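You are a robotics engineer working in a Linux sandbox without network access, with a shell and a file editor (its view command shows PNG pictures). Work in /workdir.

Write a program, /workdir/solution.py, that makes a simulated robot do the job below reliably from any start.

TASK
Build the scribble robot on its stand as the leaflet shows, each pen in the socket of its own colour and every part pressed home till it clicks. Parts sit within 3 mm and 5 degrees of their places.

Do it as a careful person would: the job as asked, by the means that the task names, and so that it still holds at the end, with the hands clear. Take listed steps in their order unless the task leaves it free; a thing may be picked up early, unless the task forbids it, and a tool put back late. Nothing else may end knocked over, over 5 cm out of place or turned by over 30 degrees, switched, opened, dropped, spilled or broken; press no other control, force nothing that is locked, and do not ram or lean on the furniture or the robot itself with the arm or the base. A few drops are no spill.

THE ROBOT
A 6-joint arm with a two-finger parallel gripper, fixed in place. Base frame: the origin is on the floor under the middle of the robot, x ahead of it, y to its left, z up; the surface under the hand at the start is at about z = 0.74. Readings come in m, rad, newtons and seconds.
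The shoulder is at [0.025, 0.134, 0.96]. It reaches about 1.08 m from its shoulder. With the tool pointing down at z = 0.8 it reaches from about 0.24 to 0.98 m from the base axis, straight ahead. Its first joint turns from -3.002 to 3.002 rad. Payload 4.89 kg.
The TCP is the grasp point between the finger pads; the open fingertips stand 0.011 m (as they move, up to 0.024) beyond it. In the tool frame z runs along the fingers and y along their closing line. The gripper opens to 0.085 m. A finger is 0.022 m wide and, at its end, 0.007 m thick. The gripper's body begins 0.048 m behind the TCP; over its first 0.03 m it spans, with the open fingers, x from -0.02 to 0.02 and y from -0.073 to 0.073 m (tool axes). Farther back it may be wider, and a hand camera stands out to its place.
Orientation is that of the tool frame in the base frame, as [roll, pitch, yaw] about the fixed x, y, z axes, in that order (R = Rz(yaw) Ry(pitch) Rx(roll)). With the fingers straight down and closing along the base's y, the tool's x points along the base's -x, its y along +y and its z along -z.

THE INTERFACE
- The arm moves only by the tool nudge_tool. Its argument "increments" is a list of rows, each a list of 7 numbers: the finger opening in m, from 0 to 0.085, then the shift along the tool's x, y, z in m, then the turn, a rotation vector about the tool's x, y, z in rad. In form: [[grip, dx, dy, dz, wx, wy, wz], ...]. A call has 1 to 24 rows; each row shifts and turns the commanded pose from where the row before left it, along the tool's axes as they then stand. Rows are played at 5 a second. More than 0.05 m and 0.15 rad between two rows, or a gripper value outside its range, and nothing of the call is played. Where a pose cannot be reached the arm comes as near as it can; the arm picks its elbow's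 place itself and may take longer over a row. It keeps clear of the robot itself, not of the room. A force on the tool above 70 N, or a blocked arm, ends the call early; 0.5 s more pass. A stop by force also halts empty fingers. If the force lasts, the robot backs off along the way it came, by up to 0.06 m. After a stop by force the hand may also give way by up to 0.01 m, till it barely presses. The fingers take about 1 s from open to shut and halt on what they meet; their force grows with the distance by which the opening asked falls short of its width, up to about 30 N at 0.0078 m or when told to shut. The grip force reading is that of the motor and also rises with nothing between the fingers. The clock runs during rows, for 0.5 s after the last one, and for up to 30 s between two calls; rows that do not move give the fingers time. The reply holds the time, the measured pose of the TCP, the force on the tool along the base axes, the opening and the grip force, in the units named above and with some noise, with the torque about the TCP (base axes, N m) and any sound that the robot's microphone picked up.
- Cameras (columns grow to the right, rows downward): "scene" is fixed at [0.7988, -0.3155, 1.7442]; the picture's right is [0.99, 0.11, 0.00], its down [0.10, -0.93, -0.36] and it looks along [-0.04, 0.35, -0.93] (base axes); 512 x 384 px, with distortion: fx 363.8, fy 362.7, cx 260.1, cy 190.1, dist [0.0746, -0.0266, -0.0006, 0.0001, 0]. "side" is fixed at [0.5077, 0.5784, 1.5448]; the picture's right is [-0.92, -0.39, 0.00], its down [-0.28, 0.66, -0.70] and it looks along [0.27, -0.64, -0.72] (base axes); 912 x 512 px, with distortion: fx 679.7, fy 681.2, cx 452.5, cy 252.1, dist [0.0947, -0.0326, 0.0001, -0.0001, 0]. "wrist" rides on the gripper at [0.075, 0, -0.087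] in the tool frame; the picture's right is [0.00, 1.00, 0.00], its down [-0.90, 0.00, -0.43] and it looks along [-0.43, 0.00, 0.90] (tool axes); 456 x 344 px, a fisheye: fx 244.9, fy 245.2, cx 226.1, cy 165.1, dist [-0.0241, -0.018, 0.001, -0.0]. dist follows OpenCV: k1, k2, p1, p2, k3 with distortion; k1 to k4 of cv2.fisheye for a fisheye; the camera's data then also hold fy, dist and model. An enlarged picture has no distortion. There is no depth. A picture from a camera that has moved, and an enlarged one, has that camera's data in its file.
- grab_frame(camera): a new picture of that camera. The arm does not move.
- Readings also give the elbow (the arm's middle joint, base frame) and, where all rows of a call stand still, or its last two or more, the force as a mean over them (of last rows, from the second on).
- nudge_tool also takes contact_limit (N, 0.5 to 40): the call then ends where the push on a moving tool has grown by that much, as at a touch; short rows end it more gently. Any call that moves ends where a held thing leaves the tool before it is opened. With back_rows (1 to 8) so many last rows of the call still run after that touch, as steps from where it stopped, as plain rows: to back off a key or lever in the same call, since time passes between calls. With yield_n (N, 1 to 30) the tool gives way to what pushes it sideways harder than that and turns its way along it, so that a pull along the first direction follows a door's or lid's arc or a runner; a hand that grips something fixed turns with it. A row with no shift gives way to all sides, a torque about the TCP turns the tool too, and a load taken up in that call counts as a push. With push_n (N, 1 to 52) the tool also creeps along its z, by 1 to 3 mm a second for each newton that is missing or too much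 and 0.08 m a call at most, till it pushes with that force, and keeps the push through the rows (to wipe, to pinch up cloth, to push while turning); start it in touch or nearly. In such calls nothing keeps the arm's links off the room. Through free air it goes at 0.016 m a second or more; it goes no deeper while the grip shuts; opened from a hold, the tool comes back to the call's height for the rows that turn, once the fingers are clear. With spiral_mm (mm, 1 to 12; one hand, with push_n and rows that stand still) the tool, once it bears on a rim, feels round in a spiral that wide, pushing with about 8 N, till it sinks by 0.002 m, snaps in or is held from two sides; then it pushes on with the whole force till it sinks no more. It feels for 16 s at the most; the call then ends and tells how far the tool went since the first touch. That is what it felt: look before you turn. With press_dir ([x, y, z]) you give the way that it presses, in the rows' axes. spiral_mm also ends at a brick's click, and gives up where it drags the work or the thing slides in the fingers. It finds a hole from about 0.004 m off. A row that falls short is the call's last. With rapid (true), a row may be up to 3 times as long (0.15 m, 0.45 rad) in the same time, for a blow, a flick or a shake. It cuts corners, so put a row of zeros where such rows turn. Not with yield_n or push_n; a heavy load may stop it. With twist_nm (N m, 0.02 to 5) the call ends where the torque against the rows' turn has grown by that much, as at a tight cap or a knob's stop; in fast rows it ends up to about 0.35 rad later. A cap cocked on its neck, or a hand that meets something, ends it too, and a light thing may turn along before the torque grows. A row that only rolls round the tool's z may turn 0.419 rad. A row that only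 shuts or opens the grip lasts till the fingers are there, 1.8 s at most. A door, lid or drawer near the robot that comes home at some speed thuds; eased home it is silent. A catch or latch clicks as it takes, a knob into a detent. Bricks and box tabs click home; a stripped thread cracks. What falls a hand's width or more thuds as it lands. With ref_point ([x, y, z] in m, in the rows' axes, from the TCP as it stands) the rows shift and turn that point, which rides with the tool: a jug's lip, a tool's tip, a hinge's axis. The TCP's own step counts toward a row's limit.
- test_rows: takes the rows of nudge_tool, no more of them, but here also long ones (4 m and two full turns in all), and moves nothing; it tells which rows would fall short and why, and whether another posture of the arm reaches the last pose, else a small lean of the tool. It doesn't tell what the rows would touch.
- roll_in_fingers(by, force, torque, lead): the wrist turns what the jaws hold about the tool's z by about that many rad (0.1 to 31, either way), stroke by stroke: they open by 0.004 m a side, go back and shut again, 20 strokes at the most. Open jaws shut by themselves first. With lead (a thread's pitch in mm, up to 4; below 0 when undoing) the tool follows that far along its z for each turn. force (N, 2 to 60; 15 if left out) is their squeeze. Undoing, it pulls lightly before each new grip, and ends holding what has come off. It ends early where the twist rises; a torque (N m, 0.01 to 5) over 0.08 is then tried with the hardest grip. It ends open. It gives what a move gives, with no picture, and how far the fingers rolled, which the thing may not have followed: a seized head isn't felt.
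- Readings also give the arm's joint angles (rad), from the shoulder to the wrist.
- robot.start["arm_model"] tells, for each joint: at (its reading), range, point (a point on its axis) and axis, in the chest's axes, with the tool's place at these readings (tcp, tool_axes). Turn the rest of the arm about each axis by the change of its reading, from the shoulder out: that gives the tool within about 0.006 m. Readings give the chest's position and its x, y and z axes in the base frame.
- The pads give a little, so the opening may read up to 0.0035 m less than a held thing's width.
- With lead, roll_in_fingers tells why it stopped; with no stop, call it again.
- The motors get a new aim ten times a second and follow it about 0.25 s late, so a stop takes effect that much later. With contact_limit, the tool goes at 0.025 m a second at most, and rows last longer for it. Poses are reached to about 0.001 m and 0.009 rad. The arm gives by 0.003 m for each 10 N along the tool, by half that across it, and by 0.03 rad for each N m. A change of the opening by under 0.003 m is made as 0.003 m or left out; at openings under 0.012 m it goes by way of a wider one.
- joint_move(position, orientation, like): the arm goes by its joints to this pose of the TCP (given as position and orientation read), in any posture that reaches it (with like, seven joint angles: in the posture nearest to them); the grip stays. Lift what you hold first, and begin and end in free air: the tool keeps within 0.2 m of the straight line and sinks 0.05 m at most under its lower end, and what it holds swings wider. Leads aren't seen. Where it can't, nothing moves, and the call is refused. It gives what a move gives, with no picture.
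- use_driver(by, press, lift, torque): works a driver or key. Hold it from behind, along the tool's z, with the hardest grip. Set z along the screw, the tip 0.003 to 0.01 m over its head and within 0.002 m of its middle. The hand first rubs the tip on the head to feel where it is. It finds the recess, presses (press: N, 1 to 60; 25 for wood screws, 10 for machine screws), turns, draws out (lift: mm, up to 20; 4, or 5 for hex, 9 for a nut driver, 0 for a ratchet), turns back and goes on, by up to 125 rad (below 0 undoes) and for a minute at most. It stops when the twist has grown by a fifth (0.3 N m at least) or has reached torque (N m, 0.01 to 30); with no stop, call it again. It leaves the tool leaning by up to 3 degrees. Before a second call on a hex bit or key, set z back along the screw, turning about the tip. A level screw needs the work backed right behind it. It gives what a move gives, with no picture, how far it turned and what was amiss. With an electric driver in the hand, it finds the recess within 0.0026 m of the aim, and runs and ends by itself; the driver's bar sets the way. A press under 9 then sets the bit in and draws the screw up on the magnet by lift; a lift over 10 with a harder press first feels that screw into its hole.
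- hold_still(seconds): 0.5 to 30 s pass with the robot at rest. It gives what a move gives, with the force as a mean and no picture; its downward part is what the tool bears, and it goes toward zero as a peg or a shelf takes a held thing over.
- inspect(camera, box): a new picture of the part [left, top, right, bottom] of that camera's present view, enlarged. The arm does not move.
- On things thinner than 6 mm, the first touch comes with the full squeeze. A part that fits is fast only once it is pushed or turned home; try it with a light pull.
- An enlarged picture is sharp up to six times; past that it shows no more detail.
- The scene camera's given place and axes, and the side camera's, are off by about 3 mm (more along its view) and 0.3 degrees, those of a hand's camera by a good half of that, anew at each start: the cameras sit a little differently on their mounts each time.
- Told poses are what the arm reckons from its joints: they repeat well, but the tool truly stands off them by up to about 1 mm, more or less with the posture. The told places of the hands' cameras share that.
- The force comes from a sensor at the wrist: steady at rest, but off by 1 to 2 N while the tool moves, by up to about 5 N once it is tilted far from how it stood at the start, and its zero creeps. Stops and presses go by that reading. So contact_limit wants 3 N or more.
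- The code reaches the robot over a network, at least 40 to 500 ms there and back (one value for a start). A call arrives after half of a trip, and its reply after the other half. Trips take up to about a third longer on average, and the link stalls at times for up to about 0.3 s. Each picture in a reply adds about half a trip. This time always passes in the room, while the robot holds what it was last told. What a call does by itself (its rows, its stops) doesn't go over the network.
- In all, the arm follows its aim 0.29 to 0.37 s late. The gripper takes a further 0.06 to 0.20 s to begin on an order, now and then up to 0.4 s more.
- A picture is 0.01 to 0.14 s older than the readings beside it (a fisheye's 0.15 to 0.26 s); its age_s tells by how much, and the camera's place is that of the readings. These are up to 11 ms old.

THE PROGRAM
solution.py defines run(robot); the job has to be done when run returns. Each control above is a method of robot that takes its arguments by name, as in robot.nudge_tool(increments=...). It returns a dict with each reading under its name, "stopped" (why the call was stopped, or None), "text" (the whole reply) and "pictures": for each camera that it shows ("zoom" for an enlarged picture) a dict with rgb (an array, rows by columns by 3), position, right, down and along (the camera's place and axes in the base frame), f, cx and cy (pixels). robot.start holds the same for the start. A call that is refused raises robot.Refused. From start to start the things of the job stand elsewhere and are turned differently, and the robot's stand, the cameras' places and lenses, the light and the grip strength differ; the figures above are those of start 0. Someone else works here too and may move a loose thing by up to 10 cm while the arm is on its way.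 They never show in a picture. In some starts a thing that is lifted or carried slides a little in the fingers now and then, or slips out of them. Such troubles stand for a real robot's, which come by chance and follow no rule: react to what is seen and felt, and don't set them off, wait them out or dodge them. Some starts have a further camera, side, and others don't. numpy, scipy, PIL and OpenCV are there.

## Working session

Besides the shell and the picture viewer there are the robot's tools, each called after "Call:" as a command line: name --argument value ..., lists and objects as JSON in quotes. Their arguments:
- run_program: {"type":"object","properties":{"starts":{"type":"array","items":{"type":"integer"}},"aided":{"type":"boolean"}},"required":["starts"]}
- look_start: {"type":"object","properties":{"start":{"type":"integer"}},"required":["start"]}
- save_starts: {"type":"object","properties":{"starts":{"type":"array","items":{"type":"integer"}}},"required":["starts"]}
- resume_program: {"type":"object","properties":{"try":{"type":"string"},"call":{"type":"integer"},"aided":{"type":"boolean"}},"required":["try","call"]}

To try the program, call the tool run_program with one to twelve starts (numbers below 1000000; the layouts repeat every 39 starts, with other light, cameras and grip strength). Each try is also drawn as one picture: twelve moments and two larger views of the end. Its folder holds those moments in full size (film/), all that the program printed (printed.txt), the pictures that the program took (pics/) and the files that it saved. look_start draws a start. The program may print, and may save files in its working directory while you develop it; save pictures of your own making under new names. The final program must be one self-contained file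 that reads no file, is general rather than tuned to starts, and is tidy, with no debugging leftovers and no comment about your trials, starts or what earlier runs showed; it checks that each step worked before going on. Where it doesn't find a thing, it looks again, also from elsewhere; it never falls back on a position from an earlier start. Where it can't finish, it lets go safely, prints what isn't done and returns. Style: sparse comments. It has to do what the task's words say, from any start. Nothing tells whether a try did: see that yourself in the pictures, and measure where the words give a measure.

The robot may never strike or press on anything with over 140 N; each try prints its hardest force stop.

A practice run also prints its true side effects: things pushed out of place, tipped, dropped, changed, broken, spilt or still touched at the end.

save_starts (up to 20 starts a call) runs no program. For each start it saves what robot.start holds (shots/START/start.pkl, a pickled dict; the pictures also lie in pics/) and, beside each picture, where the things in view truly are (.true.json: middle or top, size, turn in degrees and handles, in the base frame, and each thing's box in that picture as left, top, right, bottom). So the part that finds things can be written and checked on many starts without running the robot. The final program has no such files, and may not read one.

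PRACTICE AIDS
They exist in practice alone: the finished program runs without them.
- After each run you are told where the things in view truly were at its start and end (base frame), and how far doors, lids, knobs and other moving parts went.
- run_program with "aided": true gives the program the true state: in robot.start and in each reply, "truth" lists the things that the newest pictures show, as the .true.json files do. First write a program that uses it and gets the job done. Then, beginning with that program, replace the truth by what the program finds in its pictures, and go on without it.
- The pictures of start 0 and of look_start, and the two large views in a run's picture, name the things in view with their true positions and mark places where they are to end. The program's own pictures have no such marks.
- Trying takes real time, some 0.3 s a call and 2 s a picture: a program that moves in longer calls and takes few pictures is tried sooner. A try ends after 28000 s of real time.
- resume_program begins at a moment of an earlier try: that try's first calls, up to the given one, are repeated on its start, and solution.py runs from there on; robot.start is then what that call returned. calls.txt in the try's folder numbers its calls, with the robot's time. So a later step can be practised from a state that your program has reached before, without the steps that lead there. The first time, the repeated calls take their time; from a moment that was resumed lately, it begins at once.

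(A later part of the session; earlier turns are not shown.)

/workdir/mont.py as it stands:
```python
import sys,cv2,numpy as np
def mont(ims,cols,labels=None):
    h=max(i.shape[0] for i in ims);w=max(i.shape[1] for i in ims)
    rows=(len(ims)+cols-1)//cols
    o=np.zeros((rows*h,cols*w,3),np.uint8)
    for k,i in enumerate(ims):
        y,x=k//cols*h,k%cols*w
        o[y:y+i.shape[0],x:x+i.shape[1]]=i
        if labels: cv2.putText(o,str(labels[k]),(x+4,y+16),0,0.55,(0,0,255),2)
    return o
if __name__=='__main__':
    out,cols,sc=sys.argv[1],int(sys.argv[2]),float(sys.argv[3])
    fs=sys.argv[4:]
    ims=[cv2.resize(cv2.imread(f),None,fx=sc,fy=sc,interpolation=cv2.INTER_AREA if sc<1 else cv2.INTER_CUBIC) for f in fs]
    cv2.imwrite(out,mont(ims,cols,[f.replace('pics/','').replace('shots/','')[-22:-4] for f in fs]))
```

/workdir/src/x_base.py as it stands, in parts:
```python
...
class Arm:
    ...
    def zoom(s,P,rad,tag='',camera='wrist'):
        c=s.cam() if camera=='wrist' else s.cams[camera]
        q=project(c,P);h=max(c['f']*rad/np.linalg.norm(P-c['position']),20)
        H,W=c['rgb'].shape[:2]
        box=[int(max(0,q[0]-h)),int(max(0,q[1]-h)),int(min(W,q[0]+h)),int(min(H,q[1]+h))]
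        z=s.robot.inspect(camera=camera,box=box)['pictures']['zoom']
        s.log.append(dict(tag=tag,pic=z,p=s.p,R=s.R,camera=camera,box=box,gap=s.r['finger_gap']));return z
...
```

Call:
run_program --starts '[138,139,140,141,142,143,144,145,146,147,148,149]'

```text
start 138: the program ran to its end; ended at 626 s after 314 calls; force stops 0; side effects: none; picture: runs/030_start138/film.png
truly, at the start (base frame, m): red felt pen middle [0.63, 0.163, 0.819], turned -45.0 degrees; blue felt pen middle [0.545, 0.078, 0.819], turned -45.0 degrees; green felt pen middle [0.672, 0.205, 0.819], turned -45.0 degrees; purple felt pen middle [0.587, 0.12, 0.819], turned -45.0 degrees; shaker motor middle [0.834, -0.205, 0.782], turned -45.0 degrees; off-centre weight middle [0.89, -0.261, 0.781], turned -45.0 degrees; teal block battery middle [0.902, -0.145, 0.789], turned -45.0 degrees; plug-in switch middle [0.958, -0.194, 0.78], turned -45.0 degrees; plug-in lamp middle [0.619, 0.039, 0.783], turned -45.0 degrees; plug-in lamp middle [0.668, 0.088, 0.783], turned -45.0 degrees
truly, at the end (base frame, m): red felt pen middle [0.726, -0.028, 0.82], turned -46.0 degrees; blue felt pen middle [0.784, -0.089, 0.82], turned -45.0 degrees; green felt pen middle [0.844, -0.03, 0.82], turned -46.0 degrees; purple felt pen middle [0.786, 0.03, 0.82], turned -20.0 degrees; shaker motor middle [0.785, -0.029, 0.841], turned -46.0 degrees; off-centre weight middle [0.791, -0.036, 0.857], turned -46.0 degrees; teal block battery middle [0.821, 0.005, 0.848], turned -46.0 degrees; plug-in switch middle [0.748, -0.066, 0.839], turned -45.0 degrees; plug-in lamp middle [0.747, 0.009, 0.842], turned -46.0 degrees; plug-in lamp middle [0.823, -0.068, 0.842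], turned -46.0 degrees; round deck middle [0.785, -0.029, 0.829], turned -46.0 degrees; scribble robot board middle [0.778, -0.035, 0.782], turned -45.0 degrees
purple pen: it slipped out of the fingers; trying again
All parts have clicked home.

start 139: the program ran to its end; ended at 398 s after 263 calls; force stops 0; side effects: none; picture: runs/030_start139/film.png
truly, at the start (base frame, m): red felt pen middle [0.594, 0.198, 0.819], turned -45.0 degrees; blue felt pen middle [0.51, 0.113, 0.819], turned -45.0 degrees; green felt pen middle [0.637, 0.24, 0.819], turned -45.0 degrees; purple felt pen middle [0.552, 0.155, 0.819], turned -45.0 degrees; shaker motor middle [0.799, -0.17, 0.782], turned -45.0 degrees; off-centre weight middle [0.855, -0.226, 0.781], turned -45.0 degrees; teal block battery middle [0.866, -0.11, 0.789], turned -45.0 degrees; plug-in switch middle [0.923, -0.159, 0.78], turned -45.0 degrees; plug-in lamp middle [0.583, 0.074, 0.783], turned -45.0 degrees; plug-in lamp middle [0.633, 0.124, 0.783], turned -45.0 degrees; round deck middle [0.75, 0.007, 0.829], turned -45.0 degrees; scribble robot board middle [0.742, 0.0, 0.782], turned -45.0 degrees
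truly, at the end (base frame, m): red felt pen middle [0.69, 0.009, 0.82], turned -46.0 degrees; blue felt pen middle [0.748, -0.052, 0.82], turned -46.0 degrees; green felt pen middle [0.809, 0.007, 0.82], turned -46.0 degrees; purple felt pen middle [0.751, 0.067, 0.82], turned -46.0 degrees; shaker motor middle [0.75, 0.008, 0.841], turned -46.0 degrees; off-centre weight middle [0.756, 0.001, 0.857], turned -46.0 degrees; teal block battery middle [0.786, 0.042, 0.848], turned -46.0 degrees; plug-in switch middle [0.712, -0.028, 0.839], turned -46.0 degrees; plug-in lamp middle [0.712, 0.047, 0.842], turned -46.0 degrees; plug-in lamp middle [0.787, -0.031, 0.842], turned -47.0 degrees; round deck middle [0.75, 0.008, 0.829], turned -46.0 degrees; scribble robot board middle [0.743, 0.0, 0.782], turned -45.0 degrees
All parts have clicked home.

start 140: the program ran to its end; ended at 493 s after 277 calls; force stops 0; side effects: none; picture: runs/030_start140/film.png
truly, at the start (base frame, m): red felt pen middle [0.665, 0.056, 0.819], turned -45.0 degrees; blue felt pen middle [0.58, -0.028, 0.819], turned -45.0 degrees; green felt pen middle [0.708, 0.099, 0.819], turned -45.0 degrees; purple felt pen middle [0.623, 0.014, 0.819], turned -45.0 degrees; shaker motor middle [0.87, -0.311, 0.782], turned -45.0 degrees; off-centre weight middle [0.926, -0.367, 0.781], turned -45.0 degrees; teal block battery middle [0.937, -0.251, 0.789], turned -45.0 degrees; plug-in switch middle [0.993, -0.301, 0.78], turned -45.0 degrees; plug-in lamp middle [0.654, -0.067, 0.783], turned -45.0 degrees; plug-in lamp middle [0.704, -0.018, 0.783], turned -45.0 degrees
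truly, at the end (base frame, m): red felt pen middle [0.761, -0.134, 0.82], turned -46.0 degrees; blue felt pen middle [0.82, -0.194, 0.82], turned -45.0 degrees; green felt pen middle [0.879, -0.135, 0.82], turned -46.0 degrees; purple felt pen middle [0.821, -0.075, 0.82], turned -45.0 degrees; shaker motor middle [0.82, -0.135, 0.841], turned -46.0 degrees; off-centre weight middle [0.827, -0.141, 0.857], turned -46.0 degrees; teal block battery middle [0.856, -0.1, 0.848], turned -46.0 degrees; plug-in switch middle [0.783, -0.171, 0.839], turned -46.0 degrees; plug-in lamp middle [0.782, -0.096, 0.842], turned -45.0 degrees; plug-in lamp middle [0.858, -0.173, 0.842], turned -45.0 degrees; round deck middle [0.82, -0.135, 0.829], turned -46.0 degrees; scribble robot board middle [0.813, -0.141, 0.782], turned -45.0 degrees
All parts have clicked home.

start 141: the program ran to its end; ended at 539 s after 319 calls; force stops 0; side effects: none; picture: runs/030_start141/film.png
truly, at the start (base frame, m): red felt pen middle [0.524, 0.198, 0.819], turned -45.0 degrees; blue felt pen middle [0.439, 0.113, 0.819], turned -45.0 degrees; green felt pen middle [0.566, 0.24, 0.819], turned -45.0 degrees; purple felt pen middle [0.481, 0.155, 0.819], turned -45.0 degrees; shaker motor middle [0.728, -0.17, 0.782], turned -45.0 degrees; off-centre weight middle [0.784, -0.226, 0.781], turned -45.0 degrees; teal block battery middle [0.795, -0.11, 0.789], turned -45.0 degrees; plug-in switch middle [0.852, -0.159, 0.78], turned -45.0 degrees; plug-in lamp middle [0.513, 0.074, 0.783], turned -45.0 degrees; plug-in lamp middle [0.562, 0.124, 0.783], turned -45.0 degrees; round deck middle [0.679, 0.007, 0.829], turned -45.0 degrees; scribble robot board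 middle [0.672, 0.0, 0.782], turned -45.0 degrees
truly, at the end (base frame, m): red felt pen middle [0.62, 0.009, 0.82], turned 170.0 degrees; blue felt pen middle [0.678, -0.052, 0.82], turned -46.0 degrees; green felt pen middle [0.738, 0.007, 0.82], turned -46.0 degrees; purple felt pen middle [0.68, 0.067, 0.82], turned -33.0 degrees; shaker motor middle [0.679, 0.008, 0.841], turned -46.0 degrees; off-centre weight middle [0.686, 0.001, 0.857], turned -46.0 degrees; teal block battery middle [0.715, 0.043, 0.848], turned -45.0 degrees; plug-in switch middle [0.642, -0.029, 0.839], turned -46.0 degrees; plug-in lamp middle [0.641, 0.046, 0.842], turned -45.0 degrees; plug-in lamp middle [0.717, -0.031, 0.842], turned -46.0 degrees; round deck middle [0.679, 0.008, 0.829], turned -46.0 degrees; scribble robot board middle [0.672, 0.0, 0.782], turned -45.0 degrees
purple pen: it slipped out of the fingers; trying again
red pen: it slipped out of the fingers; trying again
All parts have clicked home.

start 142: the program ran to its end; ended at 443 s after 265 calls; force stops 0; side effects: none; picture: runs/030_start142/film.png
truly, at the start (base frame, m): red felt pen middle [0.63, 0.233, 0.819], turned -45.0 degrees; blue felt pen middle [0.545, 0.148, 0.819], turned -45.0 degrees; green felt pen middle [0.672, 0.276, 0.819], turned -45.0 degrees; purple felt pen middle [0.587, 0.191, 0.819], turned -45.0 degrees; shaker motor middle [0.834, -0.134, 0.782], turned -45.0 degrees; off-centre weight middle [0.89, -0.19, 0.781], turned -45.0 degrees; teal block battery middle [0.902, -0.074, 0.789], turned -45.0 degrees; plug-in switch middle [0.958, -0.124, 0.78], turned -45.0 degrees; plug-in lamp middle [0.619, 0.11, 0.783], turned -45.0 degrees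; plug-in lamp middle [0.668, 0.159, 0.783], turned -45.0 degrees; round deck middle [0.785, 0.042, 0.829], turned -45.0 degrees; scribble robot board middle [0.778, 0.035, 0.782], turned -45.0 degrees
truly, at the end (base frame, m): red felt pen middle [0.727, 0.042, 0.82], turned -44.0 degrees; blue felt pen middle [0.786, -0.017, 0.82], turned -45.0 degrees; green felt pen middle [0.845, 0.043, 0.82], turned -45.0 degrees; purple felt pen middle [0.786, 0.102, 0.82], turned -44.0 degrees; shaker motor middle [0.786, 0.042, 0.841], turned -45.0 degrees; off-centre weight middle [0.793, 0.036, 0.857], turned -45.0 degrees; teal block battery middle [0.821, 0.078, 0.848], turned -44.0 degrees; plug-in switch middle [0.749, 0.005, 0.839], turned -45.0 degrees; plug-in lamp middle [0.748, 0.08, 0.842], turned -44.0 degrees; plug-in lamp middle [0.824, 0.004, 0.842], turned -25.0 degrees; round deck middle [0.786, 0.042, 0.829], turned -45.0 degrees; scribble robot board middle [0.778, 0.035, 0.782], turned -45.0 degrees
All parts have clicked home.

start 143: the program ran to its end; ended at 384 s after 258 calls; force stops 0; side effects: none; picture: runs/030_start143/film.png
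truly, at the start (base frame, m): red felt pen middle [0.594, 0.127, 0.819], turned -45.0 degrees; blue felt pen middle [0.51, 0.042, 0.819], turned -45.0 degrees; green felt pen middle [0.637, 0.17, 0.819], turned -45.0 degrees; purple felt pen middle [0.552, 0.085, 0.819], turned -45.0 degrees; shaker motor middle [0.799, -0.24, 0.782], turned -45.0 degrees; off-centre weight middle [0.855, -0.296, 0.781], turned -45.0 degrees; teal block battery middle [0.866, -0.18, 0.789], turned -45.0 degrees; plug-in switch middle [0.923, -0.23, 0.78], turned -45.0 degrees; plug-in lamp middle [0.583, 0.004, 0.783], turned -45.0 degrees; plug-in lamp middle [0.633, 0.053, 0.783], turned -45.0 degrees; round deck middle [0.75, -0.064, 0.829], turned -45.0 degrees
truly, at the end (base frame, m): red felt pen middle [0.691, -0.064, 0.82], turned -45.0 degrees; blue felt pen middle [0.751, -0.123, 0.82], turned -44.0 degrees; green felt pen middle [0.81, -0.063, 0.82], turned -44.0 degrees; purple felt pen middle [0.75, -0.004, 0.82], turned -55.0 degrees; shaker motor middle [0.751, -0.064, 0.841], turned -44.0 degrees; off-centre weight middle [0.757, -0.07, 0.857], turned -45.0 degrees; teal block battery middle [0.786, -0.028, 0.848], turned -45.0 degrees; plug-in switch middle [0.714, -0.101, 0.839], turned -44.0 degrees; plug-in lamp middle [0.712, -0.026, 0.842], turned -45.0 degrees; plug-in lamp middle [0.789, -0.101, 0.842], turned -45.0 degrees; round deck middle [0.751, -0.064, 0.829], turned -44.0 degrees; scribble robot board middle [0.742, -0.071, 0.782], turned -45.0 degrees
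All parts have clicked home.

start 144: the program ran to its end; ended at 502 s after 300 calls; force stops 0; side effects: none; picture: runs/030_start144/film.png
truly, at the start (base frame, m): red felt pen middle [0.63, 0.163, 0.819], turned -45.0 degrees; blue felt pen middle [0.545, 0.078, 0.819], turned -45.0 degrees; green felt pen middle [0.672, 0.205, 0.819], turned -45.0 degrees; purple felt pen middle [0.587, 0.12, 0.819], turned -45.0 degrees; shaker motor middle [0.834, -0.205, 0.782], turned -45.0 degrees; off-centre weight middle [0.89, -0.261, 0.781], turned -45.0 degrees; teal block battery middle [0.902, -0.145, 0.789], turned -45.0 degrees; plug-in switch middle [0.958, -0.194, 0.78], turned -45.0 degrees; plug-in lamp middle [0.619, 0.039, 0.783], turned -45.0 degrees; plug-in lamp middle [0.668, 0.088, 0.783], turned -45.0 degrees; round deck middle [0.785, -0.028, 0.829], turned -45.0 degrees
truly, at the end (base frame, m): red felt pen middle [0.726, -0.027, 0.82], turned -45.0 degrees; blue felt pen middle [0.784, -0.087, 0.82], turned -46.0 degrees; green felt pen middle [0.845, -0.029, 0.82], turned -46.0 degrees; purple felt pen middle [0.786, 0.031, 0.82], turned -46.0 degrees; shaker motor middle [0.785, -0.028, 0.841], turned -45.0 degrees; off-centre weight middle [0.792, -0.035, 0.857], turned -46.0 degrees; teal block battery middle [0.821, 0.007, 0.848], turned -46.0 degrees; plug-in switch middle [0.748, -0.064, 0.839], turned -45.0 degrees; plug-in lamp middle [0.748, 0.011, 0.842], turned -46.0 degrees; plug-in lamp middle [0.823, -0.067, 0.842], turned -46.0 degrees; round deck middle [0.785, -0.028, 0.829], turned -46.0 degrees; scribble robot board middle [0.778, -0.035, 0.782], turned -45.0 degrees
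All parts have clicked home.

start 145: the program ran to its end; ended at 431 s after 274 calls; force stops 0; side effects: none; picture: runs/030_start145/film.png
truly, at the start (base frame, m): red felt pen middle [0.7, 0.233, 0.819], turned -45.0 degrees; blue felt pen middle [0.616, 0.148, 0.819], turned -45.0 degrees; green felt pen middle [0.743, 0.276, 0.819], turned -45.0 degrees; purple felt pen middle [0.658, 0.191, 0.819], turned -45.0 degrees; shaker motor middle [0.905, -0.134, 0.782], turned -45.0 degrees; off-centre weight middle [0.961, -0.19, 0.781], turned -45.0 degrees; teal block battery middle [0.972, -0.074, 0.789], turned -45.0 degrees; plug-in switch middle [1.029, -0.124, 0.78], turned -45.0 degrees; plug-in lamp middle [0.689, 0.11, 0.783], turned -45.0 degrees; plug-in lamp middle [0.739, 0.159, 0.783], turned -45.0 degrees
truly, at the end (base frame, m): red felt pen middle [0.797, 0.043, 0.82], turned -46.0 degrees; blue felt pen middle [0.856, -0.017, 0.82], turned -46.0 degrees; green felt pen middle [0.916, 0.042, 0.82], turned -45.0 degrees; purple felt pen middle [0.857, 0.102, 0.82], turned -46.0 degrees; shaker motor middle [0.857, 0.042, 0.841], turned -46.0 degrees; off-centre weight middle [0.863, 0.036, 0.857], turned -46.0 degrees; teal block battery middle [0.892, 0.077, 0.848], turned -45.0 degrees; plug-in switch middle [0.819, 0.006, 0.839], turned -45.0 degrees; plug-in lamp middle [0.819, 0.081, 0.842], turned -46.0 degrees; plug-in lamp middle [0.894, 0.004, 0.842], turned -46.0 degrees; round deck middle [0.857, 0.042, 0.829], turned -46.0 degrees; scribble robot board middle [0.849, 0.035, 0.782], turned -45.0 degrees
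All parts have clicked home.

start 146: the program ran to its end; ended at 455 s after 282 calls; force stops 0; side effects: none; picture: runs/030_start146/film.png
truly, at the start (base frame, m): red felt pen middle [0.559, 0.092, 0.819], turned -45.0 degrees; blue felt pen middle [0.474, 0.007, 0.819], turned -45.0 degrees; green felt pen middle [0.602, 0.134, 0.819], turned -45.0 degrees; purple felt pen middle [0.517, 0.049, 0.819], turned -45.0 degrees; shaker motor middle [0.764, -0.276, 0.782], turned -45.0 degrees; off-centre weight middle [0.82, -0.332, 0.781], turned -45.0 degrees; teal block battery middle [0.831, -0.216, 0.789], turned -45.0 degrees; plug-in switch middle [0.887, -0.265, 0.78], turned -45.0 degrees; plug-in lamp middle [0.548, -0.032, 0.783], turned -45.0 degrees; plug-in lamp middle [0.598, 0.018, 0.783], turned -45.0 degrees; round deck middle [0.714, -0.099, 0.829], turned -45.0 degrees; scribble robot board middle [0.707, -0.106, 0.782], turned -45.0 degrees
truly, at the end (base frame, m): red felt pen middle [0.655, -0.098, 0.82], turned -45.0 degrees; blue felt pen middle [0.714, -0.157, 0.82], turned -57.0 degrees; green felt pen middle [0.774, -0.098, 0.82], turned -45.0 degrees; purple felt pen middle [0.715, -0.039, 0.82], turned -45.0 degrees; shaker motor middle [0.714, -0.098, 0.841], turned -45.0 degrees; off-centre weight middle [0.721, -0.105, 0.857], turned -45.0 degrees; teal block battery middle [0.75, -0.063, 0.848], turned -45.0 degrees; plug-in switch middle [0.677, -0.135, 0.839], turned -45.0 degrees; plug-in lamp middle [0.676, -0.06, 0.842], turned -45.0 degrees; plug-in lamp middle [0.752, -0.136, 0.842], turned -45.0 degrees; round deck middle [0.714, -0.098, 0.829], turned -45.0 degrees; scribble robot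 board middle [0.707, -0.106, 0.782], turned -45.0 degrees
blue pen: it slipped out of the fingers; trying again
All parts have clicked home.

start 147: the program ran to its end; ended at 366 s after 256 calls; force stops 0; side effects: none; picture: runs/030_start147/film.png
truly, at the start (base frame, m): red felt pen middle [0.63, 0.092, 0.819], turned -45.0 degrees; blue felt pen middle [0.545, 0.007, 0.819], turned -45.0 degrees; green felt pen middle [0.672, 0.134, 0.819], turned -45.0 degrees; purple felt pen middle [0.587, 0.049, 0.819], turned -45.0 degrees; shaker motor middle [0.834, -0.276, 0.782], turned -45.0 degrees; off-centre weight middle [0.89, -0.332, 0.781], turned -45.0 degrees; teal block battery middle [0.902, -0.216, 0.789], turned -45.0 degrees; plug-in switch middle [0.958, -0.265, 0.78], turned -45.0 degrees; plug-in lamp middle [0.619, -0.032, 0.783], turned -45.0 degrees; plug-in lamp middle [0.668, 0.018, 0.783], turned -45.0 degrees; round deck middle [0.785, -0.099, 0.829], turned -45.0 degrees; scribble robot board middle [0.778, -0.106, 0.782], turned -45.0 degrees
truly, at the end (base frame, m): red felt pen middle [0.725, -0.098, 0.82], turned -45.0 degrees; blue felt pen middle [0.784, -0.157, 0.82], turned -45.0 degrees; green felt pen middle [0.844, -0.098, 0.82], turned -45.0 degrees; purple felt pen middle [0.785, -0.039, 0.82], turned -46.0 degrees; shaker motor middle [0.785, -0.098, 0.841], turned -45.0 degrees; off-centre weight middle [0.791, -0.105, 0.857], turned -45.0 degrees; teal block battery middle [0.82, -0.063, 0.848], turned -46.0 degrees; plug-in switch middle [0.748, -0.134, 0.839], turned -45.0 degrees; plug-in lamp middle [0.747, -0.06, 0.842], turned -46.0 degrees; plug-in lamp middle [0.823, -0.136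, 0.842], turned -45.0 degrees; round deck middle [0.785, -0.098, 0.829], turned -45.0 degrees; scribble robot board middle [0.778, -0.106, 0.782], turned -45.0 degrees
All parts have clicked home.

start 148: the program ran to its end; ended at 440 s after 263 calls; force stops 0; side effects: none; picture: runs/030_start148/film.png
truly, at the start (base frame, m): red felt pen middle [0.594, 0.127, 0.819], turned -45.0 degrees; blue felt pen middle [0.51, 0.042, 0.819], turned -45.0 degrees; green felt pen middle [0.637, 0.17, 0.819], turned -45.0 degrees; purple felt pen middle [0.552, 0.085, 0.819], turned -45.0 degrees; shaker motor middle [0.799, -0.24, 0.782], turned -45.0 degrees; off-centre weight middle [0.855, -0.296, 0.781], turned -45.0 degrees; teal block battery middle [0.866, -0.18, 0.789], turned -45.0 degrees; plug-in switch middle [0.923, -0.23, 0.78], turned -45.0 degrees; plug-in lamp middle [0.583, 0.004, 0.783], turned -45.0 degrees; plug-in lamp middle [0.633, 0.053, 0.783], turned -45.0 degrees; round deck middle [0.75, -0.064, 0.829], turned -45.0 degrees; scribble robot board middle [0.742, -0.071, 0.782], turned -45.0 degrees
truly, at the end (base frame, m): red felt pen middle [0.69, -0.064, 0.82], turned -46.0 degrees; blue felt pen middle [0.749, -0.124, 0.82], turned -46.0 degrees; green felt pen middle [0.809, -0.065, 0.82], turned -45.0 degrees; purple felt pen middle [0.75, -0.005, 0.82], turned -45.0 degrees; shaker motor middle [0.749, -0.064, 0.841], turned -45.0 degrees; off-centre weight middle [0.756, -0.071, 0.857], turned -45.0 degrees; teal block battery middle [0.785, -0.029, 0.848], turned -45.0 degrees; plug-in switch middle [0.712, -0.101, 0.839], turned -45.0 degrees; plug-in lamp middle [0.712, -0.026, 0.842],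 turned -46.0 degrees; plug-in lamp middle [0.787, -0.103, 0.842], turned -46.0 degrees; round deck middle [0.749, -0.064, 0.829], turned -46.0 degrees; scribble robot board middle [0.742, -0.071, 0.782], turned -45.0 degrees
All parts have clicked home.

start 149: the program ran to its end; ended at 370 s after 270 calls; force stops 0; side effects: none; picture: runs/030_start149/film.png
truly, at the start (base frame, m): red felt pen middle [0.665, 0.127, 0.819], turned -45.0 degrees; blue felt pen middle [0.58, 0.042, 0.819], turned -45.0 degrees; green felt pen middle [0.708, 0.17, 0.819], turned -45.0 degrees; purple felt pen middle [0.623, 0.085, 0.819], turned -45.0 degrees; shaker motor middle [0.87, -0.24, 0.782], turned -45.0 degrees; off-centre weight middle [0.926, -0.296, 0.781], turned -45.0 degrees; teal block battery middle [0.937, -0.18, 0.789], turned -45.0 degrees; plug-in switch middle [0.993, -0.23, 0.78], turned -45.0 degrees; plug-in lamp middle [0.654, 0.004, 0.783], turned -45.0 degrees; plug-in lamp middle [0.704, 0.053, 0.783], turned -45.0 degrees; round deck middle [0.82, -0.064, 0.829], turned -45.0 degrees
truly, at the end (base frame, m): red felt pen middle [0.761, -0.063, 0.82], turned -45.0 degrees; blue felt pen middle [0.82, -0.122, 0.82], turned -45.0 degrees; green felt pen middle [0.88, -0.063, 0.82], turned -45.0 degrees; purple felt pen middle [0.821, -0.004, 0.82], turned -45.0 degrees; shaker motor middle [0.82, -0.063, 0.841], turned -45.0 degrees; off-centre weight middle [0.827, -0.07, 0.857], turned -45.0 degrees; teal block battery middle [0.856, -0.028, 0.848], turned -45.0 degrees; plug-in switch middle [0.783, -0.1, 0.839], turned -45.0 degrees; plug-in lamp middle [0.782, -0.025, 0.842], turned -45.0 degrees;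 plug-in lamp middle [0.858, -0.101, 0.842], turned -45.0 degrees; round deck middle [0.82, -0.063, 0.829], turned -45.0 degrees; scribble robot board middle [0.813, -0.071, 0.782], turned -45.0 degrees
All parts have clicked home.
```

```bash
cd /workdir && md5sum solution.py runs/030_start149/solution.py && python3 - <<'E'
import numpy as np,cv2,glob
from mont import mont
R={138:"726 -28 -46 784 -89 -45 844 -30 -46 786 30 -20 785 -29 -46 791 -36 -46 821 5 -46 748 -66 -45 747 9 -46 823 -68 -46 785 -29 -46",
139:"690 9 -46 748 -52 -46 809 7 -46 751 67 -46 750 8 -46 756 1 -46 786 42 -46 712 -28 -46 712 47 -46 787 -31 -47 750 8 -46",
140:"761 -134 -46 820 -194 -45 879 -135 -46 821 -75 -45 820 -135 -46 827 -141 -46 856 -100 -46 783 -171 -46 782 -96 -45 858 -173 -45 820 -135 -46",
141:"620 9 170 678 -52 -46 738 7 -46 680 67 -33 679 8 -46 686 1 -46 715 43 -45 642 -29 -46 641 46 -45 717 -31 -46 679 8 -46",
142:"727 42 -44 786 -17 -45 845 43 -45 786 102 -44 786 42 -45 793 36 -45 821 78 -44 749 5 -45 748 80 -44 824 4 -25 786 42 -45",
143:"691 -64 -45 751 -123 -44 810 -63 -44 750 -4 -55 751 -64 -44 757 -70 -45 786 -28 -45 714 -101 -44 712 -26 -45 789 -101 -45 751 -64 -44",
144:"726 -27 -45 784 -87 -46 845 -29 -46 786 31 -46 785 -28 -45 792 -35 -46 821 7 -46 748 -64 -45 748 11 -46 823 -67 -46 785 -28 -46",
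145:"797 43 -46 856 -17 -46 916 42 -45 857 102 -46 857 42 -46 863 36 -46 892 77 -45 819 6 -45 819 81 -46 894 4 -46 857 42 -46",
146:"655 -98 -45 714 -157 -57 774 -98 -45 715 -39 -45 714 -98 -45 721 -105 -45 750 -63 -45 677 -135 -45 676 -60 -45 752 -136 -45 714 -98 -45",
147:"725 -98 -45 784 -157 -45 844 -98 -45 785 -39 -46 785 -98 -45 791 -105 -45 820 -63 -46 748 -134 -45 747 -60 -46 823 -136 -45 785 -98 -45",
148:"690 -64 -46 749 -124 -46 809 -65 -45 750 -5 -45 749 -64 -45 756 -71 -45 785 -29 -45 712 -101 -45 712 -26 -46 787 -103 -46 749 -64 -46",
149:"761 -63 -45 820 -122 -45 880 -63 -45 821 -4 -45 820 -63 -45 827 -70 -45 856 -28 -45 783 -100 -45 782 -25 -45 858 -101 -45 820 -63 -45"}
seat=np.array([(-42,-42),(42,-42),(42,42),(-42,42),(0,0),(9.2,0),(0,50),(0,-52),(-54,0),(54,0)])
ims=[]
for k,v in R.items():
    a=np.array(v.split(),float).reshape(11,3);t=np.radians(a[10,2]);M=np.array([[np.cos(t),-np.sin(t)],[np.sin(t),np.cos(t)]])
    print(k,'worst mm %.1f'%np.linalg.norm((a[:10,:2]-a[10,:2])@M-seat,axis=1).max(),'worst turn of non-round parts',np.abs(a[4:8,2]-a[10,2]).max())
    ims.append(cv2.resize(cv2.imread(sorted(glob.glob(f'runs/030_start{k}/pics/*zoom.png'))[-1]),(300,300)))
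cv2.imwrite('v/a.png',mont(ims,6,[str(k) for k in R]))
E
awk 'length>120' solution.py | wc -l; grep -n "open(\|pickle\|truth\|sleep" solution.py | wc -l
```

```text
36e214a1a7cfe5b2d1d7a6a5450c568b  solution.py
36e214a1a7cfe5b2d1d7a6a5450c568b  runs/030_start149/solution.py
138 worst mm 1.0 worst turn of non-round parts 1.0
139 worst mm 1.1 worst turn of non-round parts 0.0
140 worst mm 1.1 worst turn of non-round parts 0.0
141 worst mm 1.0 worst turn of non-round parts 1.0
142 worst mm 1.1 worst turn of non-round parts 1.0
143 worst mm 1.2 worst turn of non-round parts 1.0
144 worst mm 0.7 worst turn of non-round parts 1.0
145 worst mm 1.2 worst turn of non-round parts 1.0
146 worst mm 1.1 worst turn of non-round parts 0.0
147 worst mm 1.1 worst turn of non-round parts 1.0
148 worst mm 1.2 worst turn of non-round parts 1.0
149 worst mm 1.1 worst turn of non-round parts 0.0
0
0
```

View /workdir/runs/030_start141/film.png

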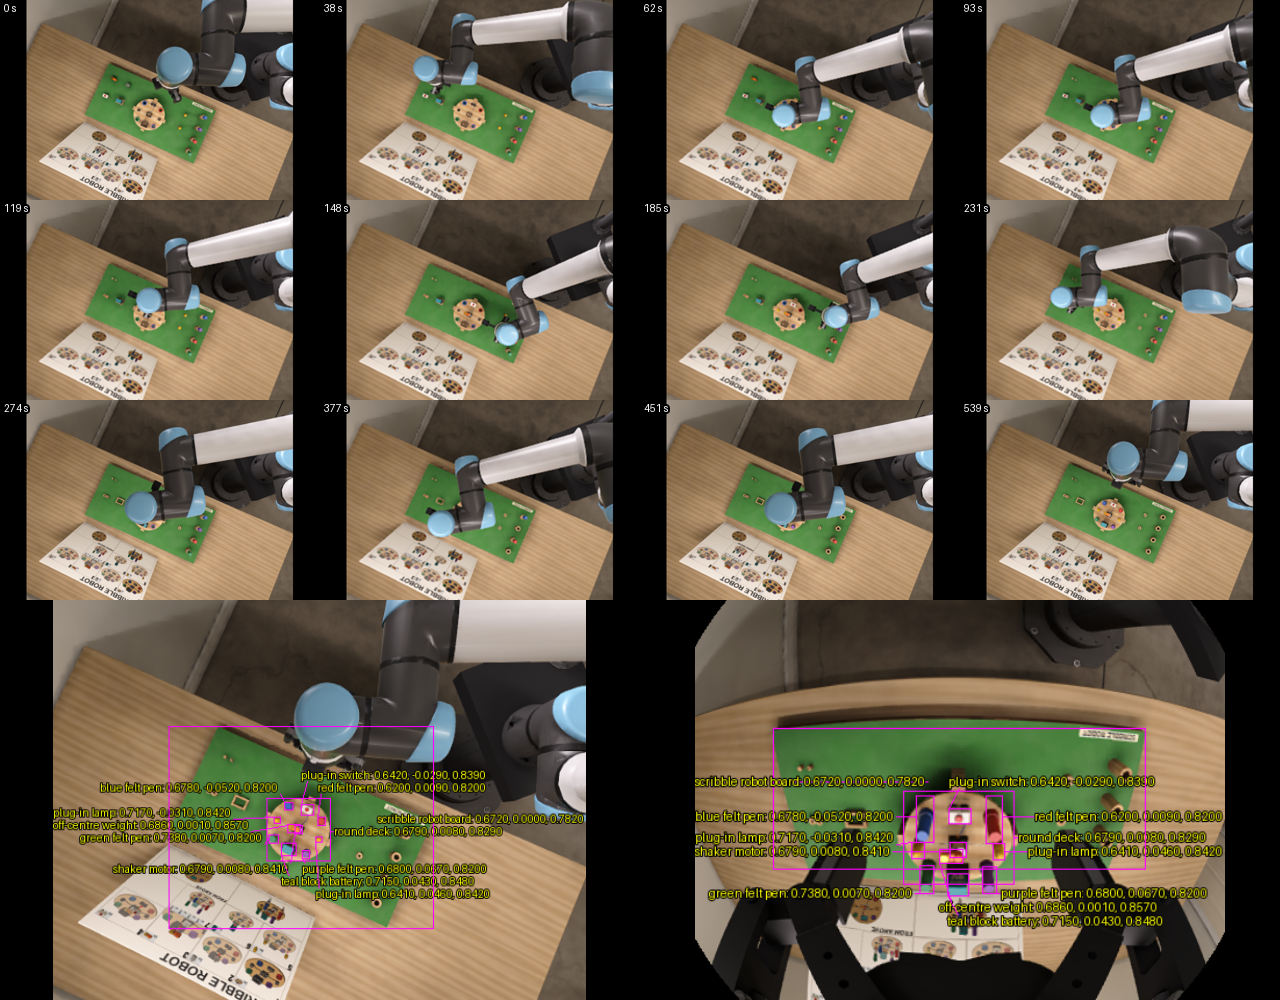

